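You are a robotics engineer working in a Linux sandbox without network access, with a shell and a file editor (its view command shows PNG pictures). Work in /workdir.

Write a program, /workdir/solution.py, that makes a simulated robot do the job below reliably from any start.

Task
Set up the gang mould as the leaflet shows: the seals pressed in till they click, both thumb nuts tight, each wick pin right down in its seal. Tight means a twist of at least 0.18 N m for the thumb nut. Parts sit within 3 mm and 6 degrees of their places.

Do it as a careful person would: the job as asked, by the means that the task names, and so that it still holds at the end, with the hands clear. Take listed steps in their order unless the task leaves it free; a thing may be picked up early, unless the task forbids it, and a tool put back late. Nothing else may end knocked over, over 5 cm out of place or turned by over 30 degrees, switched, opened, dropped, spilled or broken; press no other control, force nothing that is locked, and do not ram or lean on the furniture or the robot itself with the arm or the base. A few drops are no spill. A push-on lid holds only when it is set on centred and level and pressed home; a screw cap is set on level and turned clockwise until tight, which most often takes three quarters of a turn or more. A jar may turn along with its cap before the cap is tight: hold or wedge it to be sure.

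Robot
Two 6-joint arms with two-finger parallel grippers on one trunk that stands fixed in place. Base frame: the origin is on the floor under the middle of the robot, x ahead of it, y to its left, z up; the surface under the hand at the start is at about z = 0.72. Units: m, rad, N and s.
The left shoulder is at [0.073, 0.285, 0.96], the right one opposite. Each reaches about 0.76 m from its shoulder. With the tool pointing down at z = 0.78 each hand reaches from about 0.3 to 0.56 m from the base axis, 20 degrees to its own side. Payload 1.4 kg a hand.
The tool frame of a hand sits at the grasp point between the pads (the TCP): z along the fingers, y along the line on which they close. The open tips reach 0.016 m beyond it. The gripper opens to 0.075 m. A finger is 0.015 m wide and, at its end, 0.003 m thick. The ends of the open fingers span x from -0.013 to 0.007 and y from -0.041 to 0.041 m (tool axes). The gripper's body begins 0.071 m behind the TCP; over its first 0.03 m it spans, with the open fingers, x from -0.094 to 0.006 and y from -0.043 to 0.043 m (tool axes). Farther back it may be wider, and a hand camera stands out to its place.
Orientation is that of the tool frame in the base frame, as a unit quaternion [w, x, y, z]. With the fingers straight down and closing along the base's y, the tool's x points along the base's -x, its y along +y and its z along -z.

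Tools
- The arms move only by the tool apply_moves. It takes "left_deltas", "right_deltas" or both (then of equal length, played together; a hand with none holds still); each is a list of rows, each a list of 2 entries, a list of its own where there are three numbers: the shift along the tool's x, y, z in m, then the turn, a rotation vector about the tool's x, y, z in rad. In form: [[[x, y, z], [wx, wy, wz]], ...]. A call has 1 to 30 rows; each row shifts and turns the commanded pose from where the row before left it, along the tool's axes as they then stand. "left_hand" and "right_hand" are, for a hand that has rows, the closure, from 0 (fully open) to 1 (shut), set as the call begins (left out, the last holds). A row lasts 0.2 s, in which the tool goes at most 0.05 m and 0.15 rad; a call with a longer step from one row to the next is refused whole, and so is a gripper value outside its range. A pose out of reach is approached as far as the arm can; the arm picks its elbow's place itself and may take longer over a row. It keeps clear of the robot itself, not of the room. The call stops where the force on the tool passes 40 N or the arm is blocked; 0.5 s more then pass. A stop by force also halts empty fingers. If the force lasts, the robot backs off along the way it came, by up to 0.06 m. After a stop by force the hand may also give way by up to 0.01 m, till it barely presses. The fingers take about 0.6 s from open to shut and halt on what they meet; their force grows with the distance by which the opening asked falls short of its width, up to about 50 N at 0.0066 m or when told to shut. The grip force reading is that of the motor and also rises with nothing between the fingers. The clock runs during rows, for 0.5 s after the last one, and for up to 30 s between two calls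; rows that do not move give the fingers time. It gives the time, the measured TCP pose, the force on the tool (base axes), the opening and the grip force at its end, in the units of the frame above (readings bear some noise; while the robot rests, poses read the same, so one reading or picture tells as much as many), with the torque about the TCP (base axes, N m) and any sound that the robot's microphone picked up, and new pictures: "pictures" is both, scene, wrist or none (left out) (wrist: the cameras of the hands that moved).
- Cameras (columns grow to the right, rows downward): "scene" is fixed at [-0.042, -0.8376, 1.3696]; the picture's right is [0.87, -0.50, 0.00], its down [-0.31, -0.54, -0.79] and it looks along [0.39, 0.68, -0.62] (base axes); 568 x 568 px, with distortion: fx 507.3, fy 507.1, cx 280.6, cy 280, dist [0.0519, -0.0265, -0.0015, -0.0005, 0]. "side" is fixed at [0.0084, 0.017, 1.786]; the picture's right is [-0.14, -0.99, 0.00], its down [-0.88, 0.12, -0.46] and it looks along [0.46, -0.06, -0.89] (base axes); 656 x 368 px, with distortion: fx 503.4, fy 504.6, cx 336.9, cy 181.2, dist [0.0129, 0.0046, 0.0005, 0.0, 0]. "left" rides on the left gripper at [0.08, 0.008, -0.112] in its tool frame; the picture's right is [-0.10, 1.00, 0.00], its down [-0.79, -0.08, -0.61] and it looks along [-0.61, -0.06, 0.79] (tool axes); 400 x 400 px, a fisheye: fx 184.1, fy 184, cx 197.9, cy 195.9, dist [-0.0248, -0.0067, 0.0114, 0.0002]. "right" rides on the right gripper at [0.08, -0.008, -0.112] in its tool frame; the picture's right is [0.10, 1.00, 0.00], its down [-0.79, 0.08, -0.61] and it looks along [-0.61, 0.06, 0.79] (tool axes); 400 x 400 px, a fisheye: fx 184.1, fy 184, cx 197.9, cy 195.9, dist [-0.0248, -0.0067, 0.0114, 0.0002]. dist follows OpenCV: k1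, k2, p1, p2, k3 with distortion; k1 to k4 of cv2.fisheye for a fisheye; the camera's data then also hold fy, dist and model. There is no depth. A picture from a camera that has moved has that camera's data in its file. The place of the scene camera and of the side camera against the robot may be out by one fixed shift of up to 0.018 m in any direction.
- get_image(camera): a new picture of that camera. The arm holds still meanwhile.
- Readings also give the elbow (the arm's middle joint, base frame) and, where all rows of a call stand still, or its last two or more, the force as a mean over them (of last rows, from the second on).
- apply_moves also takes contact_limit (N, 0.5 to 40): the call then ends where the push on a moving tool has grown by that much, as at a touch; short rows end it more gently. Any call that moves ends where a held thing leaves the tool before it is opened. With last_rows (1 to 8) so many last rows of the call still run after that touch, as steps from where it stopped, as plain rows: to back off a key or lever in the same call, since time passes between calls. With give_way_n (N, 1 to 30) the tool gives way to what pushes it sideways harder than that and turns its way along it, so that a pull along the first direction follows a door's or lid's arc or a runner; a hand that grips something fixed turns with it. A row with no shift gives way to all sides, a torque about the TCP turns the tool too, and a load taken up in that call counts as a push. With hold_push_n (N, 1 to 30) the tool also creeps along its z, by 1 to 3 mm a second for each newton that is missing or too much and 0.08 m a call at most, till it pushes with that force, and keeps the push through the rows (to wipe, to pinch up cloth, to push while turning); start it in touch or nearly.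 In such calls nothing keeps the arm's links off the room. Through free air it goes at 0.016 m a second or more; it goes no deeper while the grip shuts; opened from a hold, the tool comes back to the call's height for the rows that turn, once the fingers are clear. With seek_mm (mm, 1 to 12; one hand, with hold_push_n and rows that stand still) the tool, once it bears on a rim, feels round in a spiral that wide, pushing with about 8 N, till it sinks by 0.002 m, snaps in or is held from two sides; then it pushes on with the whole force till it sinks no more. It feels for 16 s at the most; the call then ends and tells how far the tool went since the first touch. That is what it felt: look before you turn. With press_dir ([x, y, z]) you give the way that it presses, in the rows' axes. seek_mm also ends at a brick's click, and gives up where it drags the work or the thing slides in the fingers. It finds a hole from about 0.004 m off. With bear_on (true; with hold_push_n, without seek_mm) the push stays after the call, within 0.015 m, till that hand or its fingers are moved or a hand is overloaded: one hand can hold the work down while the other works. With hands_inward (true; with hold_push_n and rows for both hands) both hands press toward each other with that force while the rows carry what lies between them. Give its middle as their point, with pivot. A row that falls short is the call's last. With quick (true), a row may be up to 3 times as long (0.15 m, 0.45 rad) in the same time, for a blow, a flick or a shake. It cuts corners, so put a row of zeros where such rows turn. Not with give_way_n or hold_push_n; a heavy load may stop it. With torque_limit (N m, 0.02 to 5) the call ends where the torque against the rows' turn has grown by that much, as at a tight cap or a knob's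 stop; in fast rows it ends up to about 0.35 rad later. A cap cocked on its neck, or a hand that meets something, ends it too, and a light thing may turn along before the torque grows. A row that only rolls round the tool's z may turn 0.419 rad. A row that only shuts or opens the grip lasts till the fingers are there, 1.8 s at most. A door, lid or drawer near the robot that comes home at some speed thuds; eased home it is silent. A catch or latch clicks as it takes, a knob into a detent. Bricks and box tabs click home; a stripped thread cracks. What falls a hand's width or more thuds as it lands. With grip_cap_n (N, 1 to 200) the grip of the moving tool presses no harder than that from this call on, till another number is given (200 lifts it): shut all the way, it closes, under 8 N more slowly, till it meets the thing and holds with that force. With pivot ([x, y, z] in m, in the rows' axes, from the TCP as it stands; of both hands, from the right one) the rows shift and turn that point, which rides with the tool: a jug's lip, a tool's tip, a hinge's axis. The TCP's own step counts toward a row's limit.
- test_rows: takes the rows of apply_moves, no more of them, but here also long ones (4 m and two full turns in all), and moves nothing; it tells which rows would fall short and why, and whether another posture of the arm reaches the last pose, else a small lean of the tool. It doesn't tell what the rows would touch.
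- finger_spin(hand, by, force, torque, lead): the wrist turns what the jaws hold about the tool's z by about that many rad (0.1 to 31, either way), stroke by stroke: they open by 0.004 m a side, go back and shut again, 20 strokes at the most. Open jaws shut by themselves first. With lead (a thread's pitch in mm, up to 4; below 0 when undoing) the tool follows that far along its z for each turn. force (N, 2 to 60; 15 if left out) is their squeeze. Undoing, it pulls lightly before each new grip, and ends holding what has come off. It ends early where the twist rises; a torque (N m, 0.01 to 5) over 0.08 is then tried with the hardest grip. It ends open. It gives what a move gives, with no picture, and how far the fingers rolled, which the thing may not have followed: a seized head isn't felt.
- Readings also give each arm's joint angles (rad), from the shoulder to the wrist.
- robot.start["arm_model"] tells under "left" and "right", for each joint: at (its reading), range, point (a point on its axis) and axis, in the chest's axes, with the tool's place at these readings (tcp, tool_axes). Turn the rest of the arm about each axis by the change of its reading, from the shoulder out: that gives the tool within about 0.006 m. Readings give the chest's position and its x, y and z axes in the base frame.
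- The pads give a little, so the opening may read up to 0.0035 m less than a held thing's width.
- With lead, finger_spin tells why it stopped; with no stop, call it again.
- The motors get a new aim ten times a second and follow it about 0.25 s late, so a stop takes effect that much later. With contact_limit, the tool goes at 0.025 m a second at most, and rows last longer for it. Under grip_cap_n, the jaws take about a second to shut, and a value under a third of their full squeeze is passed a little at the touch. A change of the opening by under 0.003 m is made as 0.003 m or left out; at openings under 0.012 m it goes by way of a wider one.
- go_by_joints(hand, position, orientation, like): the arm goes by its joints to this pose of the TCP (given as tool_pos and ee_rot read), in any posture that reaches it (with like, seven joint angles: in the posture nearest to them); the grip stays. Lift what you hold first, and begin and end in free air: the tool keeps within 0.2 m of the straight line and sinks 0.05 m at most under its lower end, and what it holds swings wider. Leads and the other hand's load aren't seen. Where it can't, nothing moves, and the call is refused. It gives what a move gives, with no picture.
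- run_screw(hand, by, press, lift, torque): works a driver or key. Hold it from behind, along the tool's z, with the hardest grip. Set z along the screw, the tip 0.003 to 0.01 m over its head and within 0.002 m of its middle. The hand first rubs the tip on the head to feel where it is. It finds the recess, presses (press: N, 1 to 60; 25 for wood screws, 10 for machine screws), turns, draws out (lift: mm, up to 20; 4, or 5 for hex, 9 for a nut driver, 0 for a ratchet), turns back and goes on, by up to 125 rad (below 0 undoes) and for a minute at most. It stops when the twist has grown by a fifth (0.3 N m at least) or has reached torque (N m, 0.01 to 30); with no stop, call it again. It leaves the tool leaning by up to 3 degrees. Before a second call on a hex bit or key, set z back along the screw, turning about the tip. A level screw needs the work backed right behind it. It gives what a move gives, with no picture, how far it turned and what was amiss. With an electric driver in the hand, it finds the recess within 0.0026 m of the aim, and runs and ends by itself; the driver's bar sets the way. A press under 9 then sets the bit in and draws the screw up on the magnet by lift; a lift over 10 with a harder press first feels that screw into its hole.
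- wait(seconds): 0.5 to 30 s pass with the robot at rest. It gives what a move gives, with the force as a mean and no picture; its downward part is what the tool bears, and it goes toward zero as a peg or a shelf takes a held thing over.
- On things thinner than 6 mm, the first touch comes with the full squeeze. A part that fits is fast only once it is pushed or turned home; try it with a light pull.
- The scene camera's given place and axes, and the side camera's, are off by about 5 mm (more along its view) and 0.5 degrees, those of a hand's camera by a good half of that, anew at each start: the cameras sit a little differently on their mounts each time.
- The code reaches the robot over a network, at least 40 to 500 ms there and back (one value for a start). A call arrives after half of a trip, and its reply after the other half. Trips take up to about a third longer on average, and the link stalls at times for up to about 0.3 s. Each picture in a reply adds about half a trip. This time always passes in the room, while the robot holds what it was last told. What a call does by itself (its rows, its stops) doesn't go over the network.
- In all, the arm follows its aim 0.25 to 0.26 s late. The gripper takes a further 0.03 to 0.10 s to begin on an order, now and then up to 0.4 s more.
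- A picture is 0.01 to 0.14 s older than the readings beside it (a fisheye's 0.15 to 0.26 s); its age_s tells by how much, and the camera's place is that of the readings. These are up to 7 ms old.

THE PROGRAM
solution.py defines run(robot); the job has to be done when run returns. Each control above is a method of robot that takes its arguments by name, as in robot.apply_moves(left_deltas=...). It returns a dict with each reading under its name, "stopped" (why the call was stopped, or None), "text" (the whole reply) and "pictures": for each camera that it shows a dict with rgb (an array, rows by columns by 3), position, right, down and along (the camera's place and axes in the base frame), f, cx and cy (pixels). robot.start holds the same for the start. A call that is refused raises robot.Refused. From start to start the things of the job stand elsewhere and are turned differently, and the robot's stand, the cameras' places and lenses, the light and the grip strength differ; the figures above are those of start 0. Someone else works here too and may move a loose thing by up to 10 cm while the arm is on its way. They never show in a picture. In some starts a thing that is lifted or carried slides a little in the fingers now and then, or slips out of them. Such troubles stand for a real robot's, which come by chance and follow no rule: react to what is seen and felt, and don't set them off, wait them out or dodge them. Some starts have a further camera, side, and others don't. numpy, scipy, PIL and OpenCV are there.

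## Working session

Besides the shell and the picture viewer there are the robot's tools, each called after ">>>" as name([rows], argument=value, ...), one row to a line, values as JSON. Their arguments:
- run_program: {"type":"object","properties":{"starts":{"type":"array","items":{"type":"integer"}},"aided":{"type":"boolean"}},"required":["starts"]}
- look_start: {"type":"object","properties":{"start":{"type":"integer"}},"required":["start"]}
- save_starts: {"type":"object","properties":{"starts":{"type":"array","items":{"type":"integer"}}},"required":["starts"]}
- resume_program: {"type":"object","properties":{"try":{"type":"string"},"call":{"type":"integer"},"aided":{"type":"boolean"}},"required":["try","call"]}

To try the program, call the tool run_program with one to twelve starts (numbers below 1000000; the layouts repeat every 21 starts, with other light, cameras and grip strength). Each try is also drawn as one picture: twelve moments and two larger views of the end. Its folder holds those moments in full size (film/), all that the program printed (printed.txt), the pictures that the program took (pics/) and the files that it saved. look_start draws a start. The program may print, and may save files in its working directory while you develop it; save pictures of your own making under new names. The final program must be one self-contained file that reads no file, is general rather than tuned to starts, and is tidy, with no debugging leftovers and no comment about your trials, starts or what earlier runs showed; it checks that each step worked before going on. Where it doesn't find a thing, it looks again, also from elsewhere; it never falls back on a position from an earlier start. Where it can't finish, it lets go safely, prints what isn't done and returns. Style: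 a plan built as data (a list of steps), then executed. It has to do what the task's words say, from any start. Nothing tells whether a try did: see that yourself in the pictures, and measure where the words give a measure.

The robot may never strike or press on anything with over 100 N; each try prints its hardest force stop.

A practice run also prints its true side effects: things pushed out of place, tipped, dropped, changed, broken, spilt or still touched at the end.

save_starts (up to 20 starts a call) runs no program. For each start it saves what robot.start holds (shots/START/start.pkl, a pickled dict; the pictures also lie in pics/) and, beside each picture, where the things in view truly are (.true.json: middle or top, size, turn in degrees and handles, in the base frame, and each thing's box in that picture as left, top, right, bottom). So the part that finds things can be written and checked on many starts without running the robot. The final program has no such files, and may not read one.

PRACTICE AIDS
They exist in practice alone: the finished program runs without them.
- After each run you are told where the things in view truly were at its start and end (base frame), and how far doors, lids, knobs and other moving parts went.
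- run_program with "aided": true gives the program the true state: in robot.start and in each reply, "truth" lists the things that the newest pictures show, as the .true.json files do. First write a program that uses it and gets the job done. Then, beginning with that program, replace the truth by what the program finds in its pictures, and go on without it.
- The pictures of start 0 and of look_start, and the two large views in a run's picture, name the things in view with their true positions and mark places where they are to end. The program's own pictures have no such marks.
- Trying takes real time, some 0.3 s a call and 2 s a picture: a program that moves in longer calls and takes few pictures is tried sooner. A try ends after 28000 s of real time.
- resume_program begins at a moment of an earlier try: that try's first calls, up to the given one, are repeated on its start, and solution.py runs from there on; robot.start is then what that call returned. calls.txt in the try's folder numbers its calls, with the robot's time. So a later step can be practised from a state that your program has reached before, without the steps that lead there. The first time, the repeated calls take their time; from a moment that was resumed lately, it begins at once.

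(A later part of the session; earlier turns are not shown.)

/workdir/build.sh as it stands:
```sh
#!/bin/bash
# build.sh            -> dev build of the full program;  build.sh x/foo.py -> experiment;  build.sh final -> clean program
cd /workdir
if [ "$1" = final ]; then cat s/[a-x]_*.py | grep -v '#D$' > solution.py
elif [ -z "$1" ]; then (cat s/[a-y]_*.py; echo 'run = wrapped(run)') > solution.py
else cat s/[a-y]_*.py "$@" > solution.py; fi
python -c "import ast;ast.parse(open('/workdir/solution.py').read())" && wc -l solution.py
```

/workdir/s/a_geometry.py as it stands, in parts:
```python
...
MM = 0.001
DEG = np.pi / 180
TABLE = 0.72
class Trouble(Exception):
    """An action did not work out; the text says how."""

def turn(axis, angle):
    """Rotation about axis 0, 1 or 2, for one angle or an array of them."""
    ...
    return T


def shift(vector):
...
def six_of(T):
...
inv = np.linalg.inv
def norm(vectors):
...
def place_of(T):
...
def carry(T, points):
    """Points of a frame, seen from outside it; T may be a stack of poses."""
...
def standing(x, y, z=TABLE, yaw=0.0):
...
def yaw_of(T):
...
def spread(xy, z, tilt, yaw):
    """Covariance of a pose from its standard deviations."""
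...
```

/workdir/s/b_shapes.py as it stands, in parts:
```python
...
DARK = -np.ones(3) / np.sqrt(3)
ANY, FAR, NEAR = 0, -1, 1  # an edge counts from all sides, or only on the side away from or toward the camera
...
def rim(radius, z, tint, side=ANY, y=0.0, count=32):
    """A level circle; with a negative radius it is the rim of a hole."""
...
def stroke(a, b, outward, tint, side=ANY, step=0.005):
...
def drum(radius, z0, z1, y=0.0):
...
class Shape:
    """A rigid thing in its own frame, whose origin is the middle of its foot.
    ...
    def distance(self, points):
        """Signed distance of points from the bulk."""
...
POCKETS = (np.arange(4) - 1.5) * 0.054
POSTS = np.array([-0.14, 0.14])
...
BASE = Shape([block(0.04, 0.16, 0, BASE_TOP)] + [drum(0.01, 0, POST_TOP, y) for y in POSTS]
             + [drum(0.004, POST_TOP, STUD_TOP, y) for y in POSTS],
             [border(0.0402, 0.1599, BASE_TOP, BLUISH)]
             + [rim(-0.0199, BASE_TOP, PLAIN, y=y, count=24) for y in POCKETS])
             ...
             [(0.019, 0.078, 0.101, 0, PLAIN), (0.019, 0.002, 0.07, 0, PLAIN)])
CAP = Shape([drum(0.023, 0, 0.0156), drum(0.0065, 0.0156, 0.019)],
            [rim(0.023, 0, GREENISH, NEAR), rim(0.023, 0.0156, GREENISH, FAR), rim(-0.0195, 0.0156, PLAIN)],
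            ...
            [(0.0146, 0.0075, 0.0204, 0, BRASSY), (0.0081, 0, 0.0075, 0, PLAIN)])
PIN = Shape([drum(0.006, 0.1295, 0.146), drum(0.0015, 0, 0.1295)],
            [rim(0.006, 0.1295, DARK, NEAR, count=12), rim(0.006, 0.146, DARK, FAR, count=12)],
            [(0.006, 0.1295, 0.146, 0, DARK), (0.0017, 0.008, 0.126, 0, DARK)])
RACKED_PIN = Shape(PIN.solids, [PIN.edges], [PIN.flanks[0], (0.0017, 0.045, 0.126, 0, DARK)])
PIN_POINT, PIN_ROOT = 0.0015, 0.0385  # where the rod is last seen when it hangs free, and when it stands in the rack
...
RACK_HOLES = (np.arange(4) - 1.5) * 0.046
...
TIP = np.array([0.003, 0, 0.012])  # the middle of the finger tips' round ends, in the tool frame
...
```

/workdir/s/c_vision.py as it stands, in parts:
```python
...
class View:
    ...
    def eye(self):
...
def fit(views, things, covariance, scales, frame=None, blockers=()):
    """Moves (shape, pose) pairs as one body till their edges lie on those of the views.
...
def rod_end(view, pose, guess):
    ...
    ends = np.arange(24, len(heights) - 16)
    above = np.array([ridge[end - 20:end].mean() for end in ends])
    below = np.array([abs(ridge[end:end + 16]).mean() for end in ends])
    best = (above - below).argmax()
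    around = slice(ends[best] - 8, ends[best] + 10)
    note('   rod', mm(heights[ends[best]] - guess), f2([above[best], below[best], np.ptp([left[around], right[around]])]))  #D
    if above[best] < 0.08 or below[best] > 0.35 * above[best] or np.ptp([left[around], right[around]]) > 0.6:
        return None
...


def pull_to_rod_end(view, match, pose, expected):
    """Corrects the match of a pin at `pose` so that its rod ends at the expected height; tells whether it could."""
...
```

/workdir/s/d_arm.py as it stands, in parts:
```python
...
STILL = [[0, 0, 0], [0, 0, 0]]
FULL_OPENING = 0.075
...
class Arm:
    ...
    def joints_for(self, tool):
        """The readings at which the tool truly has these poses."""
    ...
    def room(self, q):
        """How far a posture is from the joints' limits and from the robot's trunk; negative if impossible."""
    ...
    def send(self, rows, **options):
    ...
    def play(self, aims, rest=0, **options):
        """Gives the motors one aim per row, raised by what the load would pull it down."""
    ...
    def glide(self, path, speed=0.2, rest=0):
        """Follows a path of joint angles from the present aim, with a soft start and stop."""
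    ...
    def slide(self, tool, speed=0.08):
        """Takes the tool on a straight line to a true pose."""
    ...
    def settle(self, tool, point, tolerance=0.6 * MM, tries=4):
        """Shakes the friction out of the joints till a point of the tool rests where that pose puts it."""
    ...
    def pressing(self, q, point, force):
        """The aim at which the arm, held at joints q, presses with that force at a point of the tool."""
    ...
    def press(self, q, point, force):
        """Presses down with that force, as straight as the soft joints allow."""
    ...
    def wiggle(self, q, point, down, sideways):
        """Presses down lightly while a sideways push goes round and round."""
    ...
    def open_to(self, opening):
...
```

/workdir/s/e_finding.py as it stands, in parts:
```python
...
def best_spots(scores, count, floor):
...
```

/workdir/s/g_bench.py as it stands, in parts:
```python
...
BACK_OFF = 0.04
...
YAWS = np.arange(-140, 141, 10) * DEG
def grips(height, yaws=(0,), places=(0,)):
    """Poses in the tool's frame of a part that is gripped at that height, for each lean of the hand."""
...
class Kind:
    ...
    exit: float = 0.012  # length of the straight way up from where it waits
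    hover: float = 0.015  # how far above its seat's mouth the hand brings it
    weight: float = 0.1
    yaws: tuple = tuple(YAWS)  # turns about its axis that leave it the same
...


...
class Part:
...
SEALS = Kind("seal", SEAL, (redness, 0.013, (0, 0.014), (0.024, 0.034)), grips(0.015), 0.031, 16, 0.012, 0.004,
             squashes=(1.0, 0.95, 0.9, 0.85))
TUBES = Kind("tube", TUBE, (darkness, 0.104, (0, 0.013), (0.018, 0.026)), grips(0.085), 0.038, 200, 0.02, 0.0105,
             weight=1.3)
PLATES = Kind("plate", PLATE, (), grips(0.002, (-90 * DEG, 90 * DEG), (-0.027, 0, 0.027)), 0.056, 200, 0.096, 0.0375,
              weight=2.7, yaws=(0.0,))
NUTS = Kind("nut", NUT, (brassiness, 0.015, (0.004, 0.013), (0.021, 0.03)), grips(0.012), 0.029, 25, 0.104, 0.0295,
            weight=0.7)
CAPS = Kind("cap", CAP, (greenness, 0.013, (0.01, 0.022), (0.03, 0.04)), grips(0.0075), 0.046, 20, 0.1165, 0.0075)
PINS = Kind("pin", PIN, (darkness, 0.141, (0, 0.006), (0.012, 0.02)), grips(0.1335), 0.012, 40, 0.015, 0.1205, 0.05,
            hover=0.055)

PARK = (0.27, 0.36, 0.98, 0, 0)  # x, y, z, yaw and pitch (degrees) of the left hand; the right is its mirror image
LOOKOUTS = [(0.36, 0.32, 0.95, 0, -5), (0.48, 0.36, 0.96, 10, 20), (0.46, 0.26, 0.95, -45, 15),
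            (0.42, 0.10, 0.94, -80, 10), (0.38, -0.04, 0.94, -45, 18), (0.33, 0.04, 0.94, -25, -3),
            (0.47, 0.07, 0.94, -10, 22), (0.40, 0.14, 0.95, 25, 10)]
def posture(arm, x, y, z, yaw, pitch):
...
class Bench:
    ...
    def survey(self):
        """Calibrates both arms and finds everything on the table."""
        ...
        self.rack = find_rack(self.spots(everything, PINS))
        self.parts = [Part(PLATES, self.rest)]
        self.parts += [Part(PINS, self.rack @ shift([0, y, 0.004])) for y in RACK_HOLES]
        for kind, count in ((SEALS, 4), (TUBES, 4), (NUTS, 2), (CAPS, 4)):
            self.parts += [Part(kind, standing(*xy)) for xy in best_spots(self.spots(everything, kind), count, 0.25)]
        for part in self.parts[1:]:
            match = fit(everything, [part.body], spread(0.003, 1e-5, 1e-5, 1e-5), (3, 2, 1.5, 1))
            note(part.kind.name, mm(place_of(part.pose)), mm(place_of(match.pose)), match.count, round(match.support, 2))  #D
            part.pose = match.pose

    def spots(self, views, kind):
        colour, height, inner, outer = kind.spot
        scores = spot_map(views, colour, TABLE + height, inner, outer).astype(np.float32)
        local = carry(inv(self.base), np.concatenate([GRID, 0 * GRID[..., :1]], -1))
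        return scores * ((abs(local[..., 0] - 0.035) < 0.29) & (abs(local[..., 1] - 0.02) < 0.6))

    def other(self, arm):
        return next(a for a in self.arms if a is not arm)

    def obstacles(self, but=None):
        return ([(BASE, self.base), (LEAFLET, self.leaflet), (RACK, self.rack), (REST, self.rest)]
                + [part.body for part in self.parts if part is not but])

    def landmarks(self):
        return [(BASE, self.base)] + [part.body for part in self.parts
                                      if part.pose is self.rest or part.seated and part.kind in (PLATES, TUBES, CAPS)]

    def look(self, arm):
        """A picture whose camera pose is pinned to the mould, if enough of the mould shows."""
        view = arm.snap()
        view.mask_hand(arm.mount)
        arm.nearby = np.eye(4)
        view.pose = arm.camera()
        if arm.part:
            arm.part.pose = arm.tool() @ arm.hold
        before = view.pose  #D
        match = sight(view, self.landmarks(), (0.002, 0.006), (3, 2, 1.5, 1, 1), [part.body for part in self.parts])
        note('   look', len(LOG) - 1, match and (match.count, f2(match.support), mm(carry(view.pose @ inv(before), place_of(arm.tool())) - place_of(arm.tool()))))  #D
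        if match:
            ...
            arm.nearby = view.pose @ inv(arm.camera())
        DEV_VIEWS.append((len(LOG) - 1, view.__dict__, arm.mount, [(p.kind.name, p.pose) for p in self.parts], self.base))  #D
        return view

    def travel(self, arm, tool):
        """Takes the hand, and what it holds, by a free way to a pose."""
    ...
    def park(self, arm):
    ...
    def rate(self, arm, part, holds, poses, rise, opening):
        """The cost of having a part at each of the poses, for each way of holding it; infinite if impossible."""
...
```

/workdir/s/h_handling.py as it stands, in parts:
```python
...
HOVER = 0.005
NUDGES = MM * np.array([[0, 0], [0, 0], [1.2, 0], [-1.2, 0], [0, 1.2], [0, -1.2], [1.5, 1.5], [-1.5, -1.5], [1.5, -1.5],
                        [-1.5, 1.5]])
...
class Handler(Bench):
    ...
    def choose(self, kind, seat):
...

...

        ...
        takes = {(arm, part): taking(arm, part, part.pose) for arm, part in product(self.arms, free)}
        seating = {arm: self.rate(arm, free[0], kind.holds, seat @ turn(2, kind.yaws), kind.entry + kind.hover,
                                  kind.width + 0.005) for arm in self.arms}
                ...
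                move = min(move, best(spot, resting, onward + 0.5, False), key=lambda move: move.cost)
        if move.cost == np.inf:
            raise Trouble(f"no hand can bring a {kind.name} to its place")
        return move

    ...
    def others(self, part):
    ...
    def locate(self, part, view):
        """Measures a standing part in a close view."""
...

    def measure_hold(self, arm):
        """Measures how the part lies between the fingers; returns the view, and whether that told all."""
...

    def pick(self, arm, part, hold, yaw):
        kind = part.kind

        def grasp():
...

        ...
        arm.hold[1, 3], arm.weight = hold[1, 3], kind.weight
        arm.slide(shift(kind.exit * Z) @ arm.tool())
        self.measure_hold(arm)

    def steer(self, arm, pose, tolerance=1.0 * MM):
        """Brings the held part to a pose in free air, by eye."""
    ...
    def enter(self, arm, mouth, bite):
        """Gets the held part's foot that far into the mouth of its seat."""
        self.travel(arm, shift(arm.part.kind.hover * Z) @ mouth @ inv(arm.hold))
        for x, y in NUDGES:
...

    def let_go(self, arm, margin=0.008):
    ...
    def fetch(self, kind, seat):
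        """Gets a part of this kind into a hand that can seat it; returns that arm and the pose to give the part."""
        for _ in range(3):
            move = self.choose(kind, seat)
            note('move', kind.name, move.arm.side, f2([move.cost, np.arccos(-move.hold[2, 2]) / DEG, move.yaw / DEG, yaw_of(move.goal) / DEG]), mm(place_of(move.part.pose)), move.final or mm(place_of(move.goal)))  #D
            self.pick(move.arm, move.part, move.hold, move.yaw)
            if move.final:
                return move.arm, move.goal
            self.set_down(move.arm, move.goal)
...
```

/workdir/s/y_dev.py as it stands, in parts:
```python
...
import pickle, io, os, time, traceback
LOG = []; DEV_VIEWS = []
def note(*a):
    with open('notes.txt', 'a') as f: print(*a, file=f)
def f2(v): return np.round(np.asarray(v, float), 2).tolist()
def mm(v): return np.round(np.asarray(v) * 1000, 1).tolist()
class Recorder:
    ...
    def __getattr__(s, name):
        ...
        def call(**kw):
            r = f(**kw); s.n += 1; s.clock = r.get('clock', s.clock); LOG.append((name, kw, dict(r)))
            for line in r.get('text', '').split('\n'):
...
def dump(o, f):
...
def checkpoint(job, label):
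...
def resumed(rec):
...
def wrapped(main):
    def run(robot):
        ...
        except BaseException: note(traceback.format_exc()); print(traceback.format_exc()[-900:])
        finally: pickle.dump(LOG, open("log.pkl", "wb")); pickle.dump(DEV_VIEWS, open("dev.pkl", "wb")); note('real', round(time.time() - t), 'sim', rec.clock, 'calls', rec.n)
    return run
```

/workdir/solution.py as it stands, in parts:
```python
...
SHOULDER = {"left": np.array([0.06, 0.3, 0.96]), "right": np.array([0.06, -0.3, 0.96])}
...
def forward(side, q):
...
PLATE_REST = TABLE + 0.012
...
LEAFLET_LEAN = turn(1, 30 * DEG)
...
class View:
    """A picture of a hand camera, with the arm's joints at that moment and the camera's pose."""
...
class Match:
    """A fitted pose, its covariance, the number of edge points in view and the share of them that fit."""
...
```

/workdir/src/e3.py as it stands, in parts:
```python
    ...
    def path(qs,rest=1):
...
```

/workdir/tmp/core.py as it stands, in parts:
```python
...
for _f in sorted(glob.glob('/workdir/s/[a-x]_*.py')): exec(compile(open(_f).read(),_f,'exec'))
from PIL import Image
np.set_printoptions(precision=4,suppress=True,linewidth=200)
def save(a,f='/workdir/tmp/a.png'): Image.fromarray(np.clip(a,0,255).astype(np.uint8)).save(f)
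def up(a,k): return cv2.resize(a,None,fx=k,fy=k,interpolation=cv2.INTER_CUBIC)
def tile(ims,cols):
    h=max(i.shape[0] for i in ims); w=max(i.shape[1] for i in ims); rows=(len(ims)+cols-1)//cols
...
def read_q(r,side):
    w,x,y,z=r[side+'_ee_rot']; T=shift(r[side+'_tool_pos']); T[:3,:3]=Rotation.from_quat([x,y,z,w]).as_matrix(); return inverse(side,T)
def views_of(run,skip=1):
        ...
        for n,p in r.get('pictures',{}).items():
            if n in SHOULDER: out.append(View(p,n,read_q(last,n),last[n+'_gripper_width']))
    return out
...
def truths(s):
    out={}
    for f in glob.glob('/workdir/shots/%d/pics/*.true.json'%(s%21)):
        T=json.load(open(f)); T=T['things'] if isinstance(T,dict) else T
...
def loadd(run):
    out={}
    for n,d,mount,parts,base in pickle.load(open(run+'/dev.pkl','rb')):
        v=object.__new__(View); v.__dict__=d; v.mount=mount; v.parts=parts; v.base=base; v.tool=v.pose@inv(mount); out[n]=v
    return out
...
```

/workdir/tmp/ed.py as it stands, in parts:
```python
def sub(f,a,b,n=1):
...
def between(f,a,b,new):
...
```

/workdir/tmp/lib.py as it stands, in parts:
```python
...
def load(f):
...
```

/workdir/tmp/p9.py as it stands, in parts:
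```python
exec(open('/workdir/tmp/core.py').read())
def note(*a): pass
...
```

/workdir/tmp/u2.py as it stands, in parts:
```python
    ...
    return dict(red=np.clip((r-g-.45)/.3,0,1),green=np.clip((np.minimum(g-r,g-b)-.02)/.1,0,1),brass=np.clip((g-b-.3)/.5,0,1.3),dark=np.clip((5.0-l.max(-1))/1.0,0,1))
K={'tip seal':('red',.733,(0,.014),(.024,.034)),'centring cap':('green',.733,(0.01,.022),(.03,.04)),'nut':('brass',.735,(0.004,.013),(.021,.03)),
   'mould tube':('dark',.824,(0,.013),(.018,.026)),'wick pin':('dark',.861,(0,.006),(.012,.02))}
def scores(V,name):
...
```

```bash
cd /workdir && df -h . | tail -1; du -sh runs; free -g | head -2; cat > tmp/e.py <<'E'
exec(open('/workdir/tmp/ed.py').read())
between('b_shapes.py','PIN = Shape','RACKED_PIN','''PIN = Shape([drum(0.0064, 0.129, 0.1457), drum(0.0015, 0, 0.129)],
            [rim(0.0064, 0.129, DARK, NEAR, count=12), rim(0.0064, 0.1457, DARK, FAR, count=12)],
            [(0.0064, 0.129, 0.1457, 0, DARK), (0.0017, 0.008, 0.126, 0, DARK)])
''')
sub('c_vision.py','''    above = np.array([ridge[end - 20:end].mean() for end in ends])
    below = np.array([abs(ridge[end:end + 16]).mean() for end in ends])
    best = (above - below).argmax()
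''','''    above = np.array([ridge[end - 20:end].mean() for end in ends])
    below = np.array([abs(ridge[end:end + 16]).mean() for end in ends])
    best = (np.minimum(above, 0.15 + 0.2 * above) - below).argmax()
''')
sub('c_vision.py','below[best] > 0.35 * above[best]','below[best] > min(0.1, 0.4 * above[best])')
sub('g_bench.py','0.1205, 0.05,\n            hover=0.055)','0.1205, 0.05)')
sub('g_bench.py',"    hover: float = 0.015  # how far above its seat's mouth the hand brings it\n",'')
sub('h_handling.py','kind.entry + kind.hover,','kind.entry + 3 * HOVER,')
sub('h_handling.py','shift(arm.part.kind.hover * Z) @ mouth','shift(3 * HOVER * Z) @ mouth')
sub('g_bench.py','''        arm.nearby = np.eye(4)
        balls =''','''        arm.nearby = np.eye(4)
        if arm.room(arm.joints_for(tool)) < -0.07:
            raise Trouble(f"the {arm.side} hand cannot reach")
        balls =''')
between('h_handling.py','    def measure_hold(','    def pick(','''    def measure_hold(self, arm, with_point=False):
        """Measures how the part lies between the fingers. A pin's lean shows only with its point over bare table."""
        view, part = self.look(arm), arm.part
        frame = arm.tool() @ shift(TIP)
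        slack = np.diag(np.square([0.0015, 0.0005, 0.0015, 0.008, 0.025, 0.008]))
        if part.kind is PINS:
            slack = np.diag(np.square([0.0004, 0.0005, 0.0004, 0.008, 1e-4, 0.008]))
            slack[:3, :3] += np.outer(arm.hold[:3, 2], arm.hold[:3, 2]) * 0.002 ** 2
        matches = [fit([view], [(part.kind.shape, arm.tool() @ np.diag([1, share, 1, 1]) @ arm.hold)], slack,
                       (4, 3, 2, 1.5, 1), frame, self.others(part)) for share in part.kind.squashes]
        match = max(matches, key=lambda match: match.support)
        note('   hold', match.count, f2([m.support for m in matches]), mm(six_of(inv(frame) @ match.pose)), mm(arm.opening))  #D
        if match.support < 0.4:
            raise Trouble(f"the {part.kind.name} is not seen in the hand")
        match.covariance[4, 4] += 0.03 ** 2
        if with_point and not pull_to_rod_end(view, match, match.pose @ shift(-TIP) @ arm.hold, PIN_POINT):
            return None
        arm.hold = shift(TIP) @ inv(frame) @ match.pose @ shift(-TIP) @ arm.hold
        part.pose = arm.tool() @ arm.hold
        return view

''')
# survey: loose parts are found by their own method, which is also used to look again
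between('g_bench.py',"        self.parts = [Part(PLATES, self.rest)]","    def spots(",'''        self.parts = [Part(PLATES, self.rest)]
        for y in RACK_HOLES:
            pose = self.rack @ shift([0, y, 0.004])
            match = fit(everything, [(RACKED_PIN, pose)], spread(0.003, 1e-5, 1e-5, 1e-5), (3, 2, 1.5, 1))
            self.parts.append(Part(PINS, match.pose))
        self.find_loose(everything)

    def find_loose(self, views):
        """Finds anew the round parts that stand on the table."""
        held = [arm.part for arm in self.arms]
        for kind, count in ((TUBES, 4), (SEALS, 4), (CAPS, 4), (NUTS, 2)):
            self.parts = [part for part in self.parts if part.kind is not kind or part.seated or part in held]
            missing = count - sum(part.kind is kind for part in self.parts)
            if not missing:
                continue
            found = []
            for xy in best_spots(self.spots(views, kind), missing + 2, 0.15):
                match = fit(views, [(kind.shape, standing(*xy))], spread(0.003, 1e-5, 1e-5, 1e-5), (3, 2, 1.5, 1),
                            blockers=[part.body for part in self.parts])
                note('  found', kind.name, mm(xy), mm(place_of(match.pose)[:2]), match.count, f2(match.support))  #D
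                if match.support > 0.3 and BASE.distance(carry(inv(self.base), place_of(match.pose))) > 0.01:
                    found.append(Part(kind, match.pose))
            self.parts += found[:missing]

    def look_again(self):
        """Finds the loose parts once more, with every hand that is free."""
        views = []
        for arm in self.arms:
            if not arm.part:
                self.park(self.other(arm))
                arm.open_to(FULL_OPENING)
                for lookout in LOOKOUTS:
                    self.travel(arm, arm.tool(posture(arm, *lookout)))
                    views.append(self.look(arm))
        self.find_loose(views)

''')
sub('h_handling.py','''        """Gets a part of this kind into a hand that can seat it; returns that arm and the pose to give the part."""
''','''        """Gets a part of this kind into a hand that can seat it; returns that arm and the pose to give the part."""
        for arm in self.arms:
            if arm.part and arm.part.kind is kind:
                poses = seat @ turn(2, kind.yaws)
                costs = self.rate(arm, arm.part, arm.hold[None], poses, kind.entry + HOVER, kind.width + 0.005)
                return arm, poses[costs.argmin()]
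''')
sub('y_dev.py',"LOG.append((name, kw, dict(r)))","LOG.append((name, kw, {k: v for k, v in r.items() if k != 'pictures'}))")
E
python tmp/e.py
cat > s/i_steps.py <<'E'
# ---------------------------------------------------------------- the steps of the job

NUT_GAP = NUTS.width + 0.012
TIGHT = 0.2  # twist beyond the wrist's own friction


class Job(Handler):
    """Seats each kind of part in its own way, and checks that it sits."""

    def lower(self, arm, goal, heights):
        """Works the held part down its seat, stop by stop."""
        for height in heights:
            tool = shift(height * Z) @ goal @ inv(arm.hold)
            arm.slide(tool, 0.03)
            for push in (2.0, 3.0, 4.0):
                arm.wiggle(arm.joints_for(tool), place_of(arm.hold), push, 0.5 * push)
                if self.height(arm, goal) < height + 0.003:
                    break
            else:
                raise Trouble(f"the {arm.part.kind.name} sticks on its way down")

    def check(self, arm, part, seat):
        """Looks whether a part that was let go sits in its seat."""
        part.pose, part.seated = seat, False
        view = self.look(arm)
        match = fit([view], [(part.kind.shape, seat)], spread(0.002, 0.002, 0.06, 1e-5), (4, 3, 2, 1.5, 1),
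                    blockers=self.others(part))
        note('  seen', part.kind.name, match.count, f2(match.support), mm(six_of(inv(seat) @ match.pose)))  #D
        part.seated = True

    def press_seal(self, seat):
        arm, goal = self.fetch(SEALS, seat)
        seal = arm.part
        self.enter(arm, shift(SEALS.entry * Z) @ goal, SEALS.entry)
        q = arm.q
        for force in (18, 22, 26, 30, 33):
            arm.press(q, place_of(arm.hold), force)
            self.height(arm, goal)  #D
            if "heard: snap" in arm.reading["text"]:
                break
        else:
            raise Trouble("the seal does not click")
        self.let_go(arm)
        self.check(arm, seal, seat)

    def stand_tube(self, seat):
        arm, goal = self.fetch(TUBES, seat)
        tube = arm.part
        self.enter(arm, shift(TUBES.entry * Z) @ goal, 0.008)
        self.lower(arm, goal, [0])
        self.let_go(arm)
        self.check(arm, tube, seat)

    def lay_plate(self, seat):
        arm, goal = self.fetch(PLATES, seat)
        plate = arm.part
        self.enter(arm, shift(PLATES.entry * Z) @ goal, 0.008)
        self.lower(arm, goal, [0.02, 0.01, 0])
        self.let_go(arm)
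        self.check(arm, plate, seat)

    def fasten_nut(self, seat):
        nut = next((part for part in self.parts if part.pose is seat), None)
        if nut is None:
            arm, goal = self.fetch(NUTS, seat)
            nut = arm.part
            self.enter(arm, shift(NUTS.entry * Z) @ goal, 0.008)
            self.lower(arm, goal, [0.015, 0.007])
            self.let_go(arm, 0.01)
            nut.pose, nut.seated = seat, True
        self.check(self.tighten(nut), nut, seat)

    def widest_stroke(self, nut):
        """The arm that can best turn a nut, and its tool's poses over one clockwise stroke."""
        holds, options = grips(0.0145), []
        for arm in self.arms:
            costs = self.rate(arm, nut, holds, nut.pose @ turn(2, YAWS), 0.004, NUT_GAP)
            for span in range(3, 15):
                worst = np.lib.stride_tricks.sliding_window_view(costs, span + 1, axis=1).max(-1)
                k, first = np.unravel_index(worst.argmin(), worst.shape)
                yaws = np.linspace(YAWS[first + span], YAWS[first], int(span / 1.7) + 2)
                options.append((worst[k, first] + 8 / span, arm, nut.pose @ turn(2, yaws) @ inv(holds[k])))
        cost, arm, tools = min(options, key=lambda option: option[0])
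        note('stroke', arm.side, f2(cost), len(tools), f2(np.arccos(-tools[0, 2, 2]) / DEG))  #D
        if cost == np.inf:
            raise Trouble("no hand can turn the nut")
        return arm, tools

    def twist(self, arm, q, force):
        """One stroke and the way back; returns the twist felt at its end, or NaN if the fingers slid off."""
        if force:
            arm.closure = 1.0
        try:
            arm.play(np.vstack([q[:1]] * 3 + [arm.pressing(q[1:], TIP, -Z)]), grip_cap_n=force or 15, quick=True)
            moment = arm.reading[arm.side + "_moment"][2]
        except Trouble:
            moment = np.nan
        note('   twist', force, len(q), moment, mm(q[-1] - arm.q)[5], mm(arm.opening))  #D
        reached = norm(q - arm.aim).argmin()
        arm.open_to(NUT_GAP)
        arm.play([arm.aim] * (1 + 2 * int(np.isnan(moment))) + list(q[reached::-1]), quick=True)
        return moment

    def tighten(self, nut):
        """Runs a nut down its stud till it resists twice running; returns the arm that did it."""
        arm, tools = self.widest_stroke(nut)
        self.park(self.other(arm))
        arm.open_to(NUT_GAP)
        self.travel(arm, tools[0] @ shift(-BACK_OFF * Z))
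        for _ in range(2):
            self.look(arm)
            arm.slide(tools[0])
        long = arm.joints_for(tools)
        short = arm.joints_for(nut.pose @ turn(2, np.linspace(0, -20, 6) * DEG) @ inv(nut.pose) @ tools[0])
        friction, resisted = self.twist(arm, long, 0), 0
        for _ in range(300 // len(tools)):
            moment = self.twist(arm, short if resisted else long, 15 + 5 * resisted) - friction
            resisted = 0 if moment < TIGHT / 2 else resisted + 1
            if resisted > 1 and moment > TIGHT:
                arm.slide(arm.tool() @ shift(-BACK_OFF * Z))
                return arm
            if resisted > 6:
                break
        raise Trouble("the nut does not go tight")

    def set_cap(self, seat):
        try:
            arm, goal = self.fetch(CAPS, seat)
        except OutOfReach:
            self.drag_out(next(part for part in self.parts if part.kind is CAPS and not part.seated))
            arm, goal = self.fetch(CAPS, seat)
        cap = arm.part
        self.enter(arm, shift(CAPS.entry * Z) @ goal, CAPS.entry)
        self.let_go(arm, 0.005)
        self.check(arm, cap, seat)

    def gauge_pin(self, arm):
        """Holds the pin over bare table in front of the rack, to see where its point is."""
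        yaw = yaw_of(arm.tool() @ arm.hold)
        for spot in ([-0.12, -0.02, 0.05], [-0.15, -0.06, 0.06], [-0.11, -0.1, 0.045]):
            poses = standing(*carry(self.rack, spot), YAWS)
            costs = self.rate(arm, arm.part, arm.hold[None], poses, 0, PINS.width)[0]
            self.travel(arm, poses[(costs + 0.3 * abs(YAWS - yaw)).argmin()] @ inv(arm.hold))
            if self.measure_hold(arm, with_point=True):
                return
        raise Trouble("the pin's point is not seen")

    def thread(self, arm, cap, yaw, depth):
        """Takes the held pin's point that deep into the hub of a cap; returns the pose of the hub's mouth."""
        def mouth():
            return standing(*carry(cap.pose, HUB_TOP * Z), yaw)

        self.travel(arm, shift(3 * HOVER * Z) @ mouth() @ inv(arm.hold))
        self.locate(cap, self.measure_hold(arm))
        arm.slide(shift(HOVER * Z) @ mouth() @ inv(arm.hold))
        self.steer(arm, shift(HOVER * Z) @ mouth(), 1.5 * MM)
        arm.slide(shift(-depth * Z) @ mouth() @ inv(arm.hold), 0.03)

    def push_pin(self, seat):
        cap = min((part for part in self.parts if part.kind is CAPS), key=lambda part: norm(place_of(part.pose - seat)))
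        arm, goal = self.fetch(PINS, seat)
        pin = arm.part
        self.gauge_pin(arm)
        self.thread(arm, cap, yaw_of(goal), 0.02)
        arm.slide(shift(0.003 * Z) @ goal @ inv(arm.hold), 0.05)
        q = arm.joints_for(goal @ inv(arm.hold))
        for force in (8, 12, 16):
            arm.press(q, TIP, force)
            if self.height(arm, goal) < 0.0005 and force > 8:
                break
        self.let_go(arm, 0.006)
        self.check(arm, pin, seat)

    def drag_out(self, cap):
        """Gets a cap from behind the pins: hooks it with one of them, drags it round the rack and puts the pin back."""
        x, y, _ = carry(inv(self.rack), place_of(cap.pose))
        corners = np.array([[x, y, 0], [min(x, 0.05), min(y, -0.135), 0], [-0.02, min(y, -0.135), 0]])
        way = carry(self.rack, np.vstack([np.linspace(a, b, 5)[:-1] for a, b in zip(corners, corners[1:])] + [corners[2]]))
        poses = standing(way[:, :1], way[:, 1:2], TABLE + 0.007, YAWS).reshape(-1, 4, 4)
        arm, options = self.arms[1], []
        for pin in (part for part in self.parts if part.kind is PINS):
            taking = self.rate(arm, pin, PINS.holds, pin.pose @ turn(2, YAWS), PINS.exit, PINS.width + 0.016)
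            dragging = self.rate(arm, pin, PINS.holds, poses, 0.027, PINS.width).reshape(-1, len(way), len(YAWS)).max(1)
            total = taking.min(1) + dragging.min(1)
            k = total.argmin()
            options.append((total[k], pin, PINS.holds[k], YAWS[taking[k].argmin()], YAWS[dragging[k].argmin()]))
        cost, pin, hold, taking_yaw, dragging_yaw = min(options, key=lambda option: option[0])
        note('drag', f2([cost, np.arccos(-hold[2, 2]) / DEG, taking_yaw / DEG, dragging_yaw / DEG]), mm(place_of(pin.pose)), mm(corners))  #D
        if cost == np.inf:
            raise Trouble("a cap is out of reach")
        hole = self.pick(arm, pin, hold, taking_yaw)
        self.gauge_pin(arm)
        self.thread(arm, cap, dragging_yaw, HUB_TOP - 0.007)
        for corner in carry(self.rack, corners[1:]):
            arm.slide(standing(*corner[:2], TABLE + 0.007, dragging_yaw) @ inv(arm.hold), 0.05)
        cap.pose = standing(*place_of(arm.tool() @ arm.hold)[:2])
        arm.slide(shift(0.03 * Z) @ arm.tool())
        self.gauge_pin(arm)
        self.rack_pin(arm, hole)

    def rack_pin(self, arm, hole):
        """Stands the held pin in its hole in the rack."""
        pin = arm.part
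        mouth = shift(0.037 * Z) @ hole
        self.travel(arm, shift(2 * HOVER * Z) @ mouth @ inv(arm.hold))
        for x, y in NUDGES:
            self.steer(arm, shift([x, y, HOVER]) @ mouth)
            tool = shift([x, y, -0.012]) @ mouth @ inv(arm.hold)
            arm.slide(tool, 0.03)
            arm.settle(tool, place_of(arm.hold), 2 * MM, 1)
            if self.height(arm, mouth) < -0.005:
                break
            arm.glide([arm.joints_for(shift([x, y, HOVER]) @ mouth @ inv(arm.hold))], 0.05)
        else:
            raise Trouble("the pin does not go back into the rack")
        arm.slide(hole @ inv(arm.hold), 0.04)
        self.height(arm, hole)  #D
        self.let_go(arm)
        pin.pose = hole

    def recover(self):
        """After a trouble: lifts what is still held clear, backs empty hands off, and looks again."""
        for arm in self.arms:
            arm.glide([arm.q])
            if arm.part and abs(arm.opening - arm.part.kind.width) < 0.006:
                top = self.base[2, 3] + arm.part.kind.seat + arm.part.kind.entry + 2 * HOVER
                arm.slide(shift(max(top - (arm.tool() @ arm.hold)[2, 3], 0) * Z) @ arm.tool(), 0.05)
                return
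            if abs(arm.aim - posture(arm, *PARK)).max() > 0.1:
                arm.part, arm.weight = None, 0.0
                arm.open_to(arm.opening + 0.01)
                arm.send([STILL] * 2)
                arm.slide(arm.tool() @ shift(-BACK_OFF * Z))
        self.look_again()


E
cat > s/j_plan.py <<'E'
# ---------------------------------------------------------------- the plan

@dataclass
class Step:
    text: str
    action: callable
    kind: Kind
    y: float  # of its seat, along the base


PLAN = [Step(text.format(number), action, kind, y)
        for text, action, kind, places in (("press seal {} in till it clicks", Job.press_seal, SEALS, POCKETS),
                                           ("stand tube {} on its seal", Job.stand_tube, TUBES, POCKETS),
                                           ("lay the clamp plate over the tubes", Job.lay_plate, PLATES, [0]),
                                           ("screw thumb nut {} tight", Job.fasten_nut, NUTS, POSTS),
                                           ("set cap {} on its tube", Job.set_cap, CAPS, POCKETS[::-1]),
                                           ("push wick pin {} down into its seal", Job.push_pin, PINS, POCKETS[::-1]))
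        for number, y in enumerate(places, 1)]
ATTEMPTS = 4


def perform(job, step):
    seat = job.base @ shift([0, step.y, step.kind.seat])
    for attempt in range(ATTEMPTS):
        try:
            if attempt:
                job.recover()
            return step.action(job, seat)
        except Trouble as trouble:
            print(f"Could not yet {step.text}: {trouble}.")
            note('TROUBLE', job.robot.n, step.text, trouble)  #D
    raise Trouble(f"could not {step.text}")


def run(robot):
    job, todo = Job(robot), list(PLAN)
    old = resumed(robot)  #D
    if old: job, todo = old, PLAN[old.__dict__.get('done', sum(p.seated for p in old.parts)):]; job.__class__ = Job  #D
    try:
        if not old:  #D
            job.survey(); job.done = 0; checkpoint(job, 'surveyed')  #D
        if False:  #D
            job.survey()
        while todo:
            perform(job, todo[0])
            todo.pop(0)
            job.done = len(PLAN) - len(todo); checkpoint(job, PLAN[job.done - 1].kind.name)  #D
    except Trouble as trouble:
        print(f"Stopping: {trouble}. Not done: {'; '.join(step.text for step in todo)}.")
    for arm in job.arms:
        job.park(arm)
E
cat > tmp/e.py <<'E'
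exec(open('/workdir/tmp/ed.py').read())
sub('a_geometry.py','def turn(','''class OutOfReach(Trouble):
    """No hand can get at a part."""


def turn(''')
sub('h_handling.py','''        if move.cost == np.inf:
            raise Trouble(''','''        if move.cost == np.inf:
            raise OutOfReach(''')
sub('b_shapes.py','CAP = Shape([drum(0.023, 0, 0.0156), drum(0.0065, 0.0156, 0.019)],','HUB_TOP = 0.019\nCAP = Shape([drum(0.023, 0, 0.0156), drum(0.0065, 0.0156, HUB_TOP)],')
sub('h_handling.py','''        arm.slide(shift(kind.exit * Z) @ arm.tool())
        self.measure_hold(arm)
''','''        taken = part.pose @ turn(2, yaw)
        arm.slide(shift(kind.exit * Z) @ arm.tool())
        self.measure_hold(arm)
        return taken
''')
sub('h_handling.py','''    def pick(self, arm, part, hold, yaw):
''','''    def pick(self, arm, part, hold, yaw):
        """Takes a part up; returns the pose that it had."""
''')
E
python tmp/e.py; ./build.sh; ls runs/016_start9/ck/0535* > /dev/null; echo /workdir/runs/016_start9/ck/0535_1061.70_cap.pkl > ckpt/use.txt
```

```text
/dev/vda        252G  2.3G   79G   3% /
711M	runs
               total        used        free      shared  buff/cache   available
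Mem:               3           0           3           0           0           3
1653 solution.py
```

```bash
cd /workdir && cat > tmp/e.py <<'E'
exec(open('/workdir/tmp/ed.py').read())
sub('g_bench.py',"DEV_VIEWS.append((len(LOG) - 1, view.__dict__, arm.mount, [(p.kind.name, p.pose) for p in self.parts], self.base))","keep_view((len(LOG) - 1, {**view.__dict__, 'rgb': cv2.imencode('.png', view.rgb)[1], 'clear': cv2.imencode('.png', view.clear)[1]}, arm.mount, [(p.kind.name, p.pose) for p in self.parts], self.base))")
sub('y_dev.py','LOG = []; DEV_VIEWS = []','''LOG = []
def keep_view(v):
    with open('views.pk', 'ab') as f: pickle.dump(v, f)''')
sub('y_dev.py',' pickle.dump(DEV_VIEWS, open("dev.pkl", "wb"));','')
sub('y_dev.py',"'calls', rec.n)","'calls', rec.n, 'cpu', round(time.process_time()))")
s=open('/workdir/tmp/core.py').read()
s=s.replace("""    for n,d,mount,parts,base in pickle.load(open(run+'/dev.pkl','rb')):
""","""    if os.path.exists(run+'/dev.pkl'): rows=pickle.load(open(run+'/dev.pkl','rb'))
    else:
        rows=[]; f=open(run+'/views.pk','rb')
        while f.peek(1):
            r=pickle.load(f)
            for k in ('rgb','clear'): r[1][k]=cv2.imdecode(r[1][k],-1)
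            rows.append(r)
    for n,d,mount,parts,base in rows:
""")
s=s.replace("from PIL import Image\n","""from PIL import Image
def note(*a): pass
def f2(v): return np.round(np.asarray(v, float), 2).tolist()
def mm(v): return np.round(np.asarray(v) * 1000, 1).tolist()
""")
open('/workdir/tmp/core.py','w').write(s)
E
python tmp/e.py; ./build.sh
cat > tmp/dry.py <<'E'
# dry run of the plan on true layouts with an ideal arm and blind (always agreeing) vision: dry.py layout...
import sys,pickle,os,glob,json,time,numpy as np
src=open('/workdir/solution.py').read(); log=pickle.load(open('/workdir/runs/007_start9/log.pkl','rb')); D='/workdir/tmp/rp%s'%sys.argv[1]; os.makedirs(D,exist_ok=True); os.chdir(D)
exec(src)
def fit(views,things,cov,scales,frame=None,blockers=()): return Match(things[0][1] if frame is None else frame,cov.copy(),100,1.)
def sight(*a,**k): return None
def pull_to_rod_end(*a): return True
def keep_view(v): pass
def checkpoint(*a): pass
View.mask_hand=lambda *a:None
def note(*a):
    if not a[0].startswith(' '): OUT.append(a)
def truths(s):
    out={}
    for f in glob.glob('/workdir/shots/%d/pics/*.true.json'%(s%21)):
        for t in json.load(open(f))['things']: out[(t['name'],tuple(t['centre']))]=t
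    return list(out.values())
class Fake:
    class Refused(Exception): pass
    n=0
    start=dict(log[36][2]); last=dict(start); pics={**log[35][2]['pictures'],**[e for e in log[1:] if 'left' in e[2].get('pictures',{})][0][2]['pictures']}
    def __getattr__(s,name):
        def f(**kw):
            r=dict(s.last); r['stopped']=None; r['text']='heard: snap'; s.n+=1
            for h in SHOULDER:
                if h+'_deltas' in kw:
                    arm=sys._getframe(1).f_locals['self']; T=forward(h,arm.command); k=3 if kw.get('quick') else 1
                    for row in kw[h+'_deltas']: assert norm(row[0])<=.05*k and norm(row[1])<=.15*k,row
                    frames=[]; fr=sys._getframe(1)
                    while fr: frames.append(fr); fr=fr.f_back
                    names=[f.f_code.co_name for f in frames]
                    if names[1]=='play' and not {'press','wiggle'}&set(names):
                        T=forward(h,np.array(frames[1].f_locals['aims'][-1])); x,y,z,w=Rotation.from_matrix(T[:3,:3]).as_quat(); r[h+'_ee_rot']=[w,x,y,z]; r[h+'_tool_pos']=place_of(T)
                    r['pictures']=s.pics; r['clock']+=.2*len(kw[h+'_deltas'])+.5
                    if 'twist' in names: r[h+'_moment']=[0,0,.4*(frames[names.index('twist')].f_locals['force']>0)]
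                    if arm.closure<1: r[h+'_gripper_width']=.075*(1-arm.closure)
                    elif 'grip' in names: r[h+'_gripper_width']=[f.f_locals['kind'].width for f in frames if 'kind' in f.f_locals][0]
            s.last=r; return r
        return f
for s in map(int,sys.argv[1:]):
    OUT=[]; t0=time.time(); robot=Fake(); job=Job(robot); T=truths(s); K={'tip seal':SEALS,'mould tube':TUBES,'centring cap':CAPS}
    for a in job.arms:
        a.errors=0*a.errors; a.aim=a.command=posture(a,*PARK); a.play([a.aim])
    p=[t for t in T if t['name']=='clamp plate'][0]['centre']; job.rest=standing(*p[:2],PLATE_REST); job.base=standing(p[0]+.135,p[1]); job.rack=job.base@shift([.085,-.3,0])
    job.leaflet=job.base@shift([.105,0,0])@LEAFLET_LEAN
    job.parts=[Part(PLATES,job.rest)]+[Part(PINS,job.rack@shift([0,y,.004])) for y in RACK_HOLES]+[Part(K[t['name']],standing(*t['centre'][:2])) for t in T if t['name'] in K]
    for kind,n,side in ((SEALS,4,1),(TUBES,4,1),(CAPS,4,-1),(NUTS,2,-1)):
        while sum(q.kind is kind for q in job.parts)<n:
            xy=np.array([np.random.uniform(.3,.45),side*np.random.uniform(.25,.45)])
            if min(sh.distance(carry(inv(ps),[*xy,.73])) for sh,ps in job.obstacles())>.06: job.parts.append(Part(kind,standing(*xy)))
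    try:
        for step in PLAN: step.action(job,job.base@shift([0,step.y,step.kind.seat]))
    except Exception as e: OUT.append(('FAIL',step.text,repr(e),traceback.format_exc()[-300:] if not isinstance(e,Trouble) else ''))
    line_=[]
    for o in OUT:
        if o[0]=='move': line_.append('%s%s%.1f/%d%s'%(o[1][0],o[2][0].upper(),o[3][0],o[3][1],'' if o[5] is True else '>'))
        else: line_.append(str(o))
    print(s,round(robot.last['clock']),round(time.time()-t0),' '.join(line_),flush=True)
E
(python tmp/dry.py 0 1 2 3 4 5 6 7 8 9 10 > tmp/d0.txt 2>&1 &  python tmp/dry.py 11 12 13 14 15 16 17 18 19 20 > tmp/d1.txt 2>&1; wait); cat tmp/d0.txt tmp/d1.txt
```

```text
1655 solution.py
Still running in the background as job /tmp/bash_jobs.1000/2b855095751a (pid 4007).
```

```bash
cd /workdir && cat tmp/d0.txt tmp/d1.txt; top -bn1 | head -12
```

```text
0 513 23 sR0.3/5 sR0.5/20 sL0.6/20 sL0.5/5 tR0.1/5 tL1.1/30 tL0.7/25 tL0.9/30 pR0.3/5 nR0.1/5 ('stroke', 'right', 0.72, 10, 0.0) nR0.8/25 ('stroke', 'left', 0.9, 10, 15.0) cR0.6/20 cR0.4/10 cR0.3/10 ('drag', [inf, 25.0, -130.0, -140.0], [560.0, -454.0, 724.0], [[-4.0, 161.0, 0.0], [-4.0, -135.0, 0.0], [-20.0, -135.0, 0.0]]) ('FAIL', 'set cap 4 on its tube', "Trouble('a cap is out of reach')", '')
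1 493 21 sL0.6/5 sL0.3/5 sL0.5/10 sL0.5/5 tL0.4/20 tL0.2/10 tL0.3/15 tL1.0/30 pL0.2/5 nR0.1/5 ('stroke', 'right', 0.72, 10, 0.0) nR1.3/35 ('stroke', 'left', 0.71, 10, 0.0) cR0.9/25 cR0.7/15 cR1.2/15 ('FAIL', 'set cap 3 on its tube', "Trouble('there is no free way for the right hand')", '')
2 654 21 sR1.3/15 sL0.7/25 sL0.5/15 sL0.5/5 tL1.2/35 tL0.8/25 tL0.6/20 tL0.9/30 pL1.6/30 nR0.4/15 ('stroke', 'right', 1.04, 9, 20.0) nL1.6/35 ('stroke', 'left', 0.96, 10, 15.0) cL0.6/15 cL1.1/30 cR0.9/25 cR0.7/20 pR2.5/50 pR2.0/45 pR1.6/40 pR1.3/35
3 651 24 sL1.1/20 sL0.4/15 sL0.3/10 sL0.4/5 tR0.2/10 tL0.5/20 tL0.3/15 tL1.4/35 pL0.5/15 nR0.2/10 ('stroke', 'right', 0.77, 10, 5.0) nL1.6/40 ('stroke', 'left', 0.74, 10, 5.0) cL0.7/20 cR0.8/25 cR0.6/15 cR0.5/10 pR2.0/45 pR1.4/35 pR1.0/30 pR0.8/25
4 552 22 sR1.6/35 sR1.0/30 sL0.7/25 sL0.5/5 tL1.6/40 tL1.2/35 tL0.8/25 tL0.7/25 pR1.3/25 nR0.3/15 ('stroke', 'right', 0.91, 9, 15.0) nR1.7/40 ('stroke', 'left', 1.11, 9, 20.0) cR1.2/30 cR0.9/25 cR0.7/20 ('drag', [2.25, 45.0, 0.0, 0.0], [610.0, -312.0, 724.0], [[98.0, 35.0, 0.0], [50.0, -135.0, 0.0], [-20.0, -135.0, 0.0]]) cR1.5/25 ('FAIL', 'set cap 4 on its tube', "Trouble('there is no free way for the right hand')", '')
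5 647 25 sL0.6/5 sL0.2/10 sL0.2/0 sL0.8/5 tL0.4/20 tL0.2/10 tL0.3/15 tL0.7/25 pL0.2/5 nR0.1/5 ('stroke', 'right', 0.72, 10, 0.0) nR1.3/35 ('stroke', 'left', 0.71, 10, 0.0) cR0.8/25 cR0.6/15 cR1.0/15 cR1.3/15 pR1.4/35 pR1.0/30 pR0.7/25 pR0.5/20
6 694 28 sL1.1/20 sL0.4/15 sL0.2/10 sL0.2/5 tR0.2/10 tL0.5/20 tL0.3/15 tL0.2/5 pL0.5/15 nR0.2/10 ('stroke', 'right', 0.77, 10, 5.0) nR1.8/40 ('stroke', 'left', 0.74, 10, 5.0) cL0.3/10 cR0.9/25 cR0.6/15 ('drag', [3.47, 60.0, 0.0, 30.0], [560.0, -354.0, 724.0], [[174.0, 11.0, 0.0], [50.0, -135.0, 0.0], [-20.0, -135.0, 0.0]]) cR0.7/10 pR2.0/45 pR1.4/35 pR1.0/30 pR0.8/25
11 657 25 sR1.0/15 sL0.7/20 sL0.5/15 sL0.6/5 tL1.2/30 tL0.7/25 tL0.6/20 tL1.0/30 pR0.4/10 nR0.1/5 ('stroke', 'right', 0.74, 10, 5.0) nR1.2/30 ('stroke', 'left', 0.81, 10, 5.0) cL0.5/15 cR0.6/15 cR0.5/10 cR0.5/5 pR1.4/35 pR1.0/30 pR0.8/25 pR0.7/25
12 515 20 sR0.6/0 sR0.7/20 sL0.6/20 sL0.5/5 tR1.4/35 tL1.1/30 tL0.7/25 tL0.7/25 pR0.3/5 nR0.1/5 ('stroke', 'right', 0.72, 10, 0.0) nR0.8/25 ('stroke', 'left', 0.9, 10, 15.0) cR0.6/20 cR0.5/10 cR0.4/5 cR2.4/45 ('FAIL', 'set cap 4 on its tube', "Trouble('there is no free way for the right hand')", '')
13 646 21 sL1.3/35 sL0.7/25 sL0.5/15 sL0.7/5 tL1.2/35 tL0.8/25 tL0.6/20 tL0.4/15 pL1.6/30 nR0.4/15 ('stroke', 'right', 1.04, 9, 20.0) nL1.3/35 ('stroke', 'left', 0.96, 10, 15.0) cL0.6/20 cR1.2/30 cR1.2/30 cR1.5/35 pR2.5/50 pR2.0/45 pR1.6/40 pR1.3/35
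14 696 25 sL1.3/35 sL0.7/25 sL0.5/15 sL0.4/0 tL1.2/35 tL0.8/25 tL0.7/25 tL2.1/45 pL1.6/30 nR0.4/15 ('stroke', 'right', 1.04, 9, 20.0) nR0.9/5> nL0.3/15 ('stroke', 'left', 0.96, 10, 15.0) cL0.6/15 cR1.2/30 cR0.9/25 ('drag', [2.19, 45.0, 0.0, 0.0], [610.0, -308.0, 724.0], [[96.0, -1.0, 0.0], [50.0, -135.0, 0.0], [-20.0, -135.0, 0.0]]) cR1.4/30 pR2.5/50 pR2.0/45 pR1.6/40 pR1.3/35
15 649 22 sR0.8/15 sL1.0/30 sL0.8/25 sL1.4/15 tL1.6/40 tL1.2/35 tL0.8/25 tL0.7/25 pR1.3/25 nR0.3/15 ('stroke', 'right', 0.91, 9, 15.0) nR1.8/40 ('stroke', 'left', 1.11, 9, 20.0) cL0.7/20 cR0.9/25 cR0.7/20 cR0.5/15 pR2.0/45 pR1.6/40 pR1.3/35 pR1.1/30
16 519 22 sL0.6/0 sL0.5/10 sL0.6/5 sL1.7/0 tL0.4/20 tL0.2/10 tL0.2/10 tL0.5/20 pL0.2/5 nR0.1/5 ('stroke', 'right', 0.72, 10, 0.0) nR1.3/35 ('stroke', 'left', 0.71, 10, 0.0) cL0.8/25 cR0.5/15 cR0.4/10 cR2.6/45 ('FAIL', 'set cap 4 on its tube', "Trouble('there is no free way for the right hand')", '')
17 559 22 sR1.6/35 sL1.0/30 sL0.8/25 sL0.6/5 tL1.6/40 tL1.2/35 tL0.8/25 tL1.2/35 pR1.3/25 nR0.3/15 ('stroke', 'right', 0.91, 9, 15.0) nL1.8/40 ('stroke', 'left', 1.11, 9, 20.0) cR1.2/30 cR0.9/25 cR0.8/20 ('drag', [2.47, 50.0, 0.0, 0.0], [610.0, -312.0, 724.0], [[108.0, 38.0, 0.0], [50.0, -135.0, 0.0], [-20.0, -135.0, 0.0]]) cR1.5/25 ('FAIL', 'set cap 4 on its tube', "Trouble('there is no free way for the right hand')", '')
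18 557 23 sR0.4/5 sR0.7/25 sL0.6/20 sL0.5/5 tL1.6/40 tL1.1/30 tL0.7/25 tL1.6/40 pR0.3/5 nR0.1/5 ('stroke', 'right', 0.72, 10, 0.0) nR0.8/25 ('stroke', 'left', 0.9, 10, 15.0) cR0.6/20 cR0.5/10 cR0.4/10 ('drag', [1.59, 40.0, -10.0, -10.0], [560.0, -408.0, 724.0], [[98.0, -41.0, 0.0], [50.0, -135.0, 0.0], [-20.0, -135.0, 0.0]]) cR1.2/15 ('FAIL', 'set cap 4 on its tube', "Trouble('there is no free way for the right hand')", '')
19 554 23 sR0.4/10 sR0.3/10 sL1.0/30 sL1.9/15 tR0.3/15 tR1.3/35 tL1.0/30 tL0.9/30 pR0.2/5 nR0.1/5 ('stroke', 'right', 0.72, 10, 0.0) nR0.6/20 ('stroke', 'left', 1.13, 8, 20.0) cR0.4/10 cR0.4/5 cR0.4/5 ('drag', [1.6, 40.0, -10.0, -30.0], [560.0, -366.0, 724.0], [[86.0, 35.0, 0.0], [50.0, -135.0, 0.0], [-20.0, -135.0, 0.0]]) cR1.5/20 ('FAIL', 'set cap 4 on its tube', "Trouble('there is no free way for the right hand')", '')
20 651 24 sR0.3/5 sR0.5/20 sL1.0/30 sR1.7/40 tR0.1/5 tR1.0/30 tL1.0/30 tL0.7/25 pR0.2/5 nR0.1/5 ('stroke', 'right', 0.72, 10, 0.0) nR0.6/20 ('stroke', 'left', 1.13, 8, 20.0) cR0.4/15 cR0.3/10 cR0.3/5 cR0.5/15 pR0.8/25 pR0.7/25 pR0.7/25 pR0.8/25
top - 18:32:13 up  3:02,  0 users,  load average: 1.00, 1.03, 0.65
Tasks: 84 total, 2 running, 82 sleep, 0 d-sleep, 0 stopped, 0 zombie
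%Cpu(s): 50.0 us,  0.0 sy,  0.0 ni, 47.6 id,  2.4 wa,  0.0 hi,  0.0 si,  0.0 st 
MiB Mem :   3984.7 total,   3632.7 free,    394.0 used,    164.2 buff/cache     
MiB Swap:      0.0 total,      0.0 free,      0.0 used.   3590.8 avail Mem 

  PID USER      PR  NI    VIRT    RES    SHR S  %CPU  %MEM     TIME+ COMMAND
 4018 agent     20   0  512696 125352  46072 R  99.2   3.1   9:48.16 python3.13
 4074 root      20   0       0      0      0 I   5.0   0.0   0:00.01 kdamond.0
    1 root      10 -10   65932  13808  10036 S   0.0   0.3   0:27.58 process_a+
    2 root      20   0       0      0      0 S   0.0   0.0   0:00.00 kthreadd
    3 root      20   0       0      0      0 S   0.0   0.0   0:00.00 pool_work+
```

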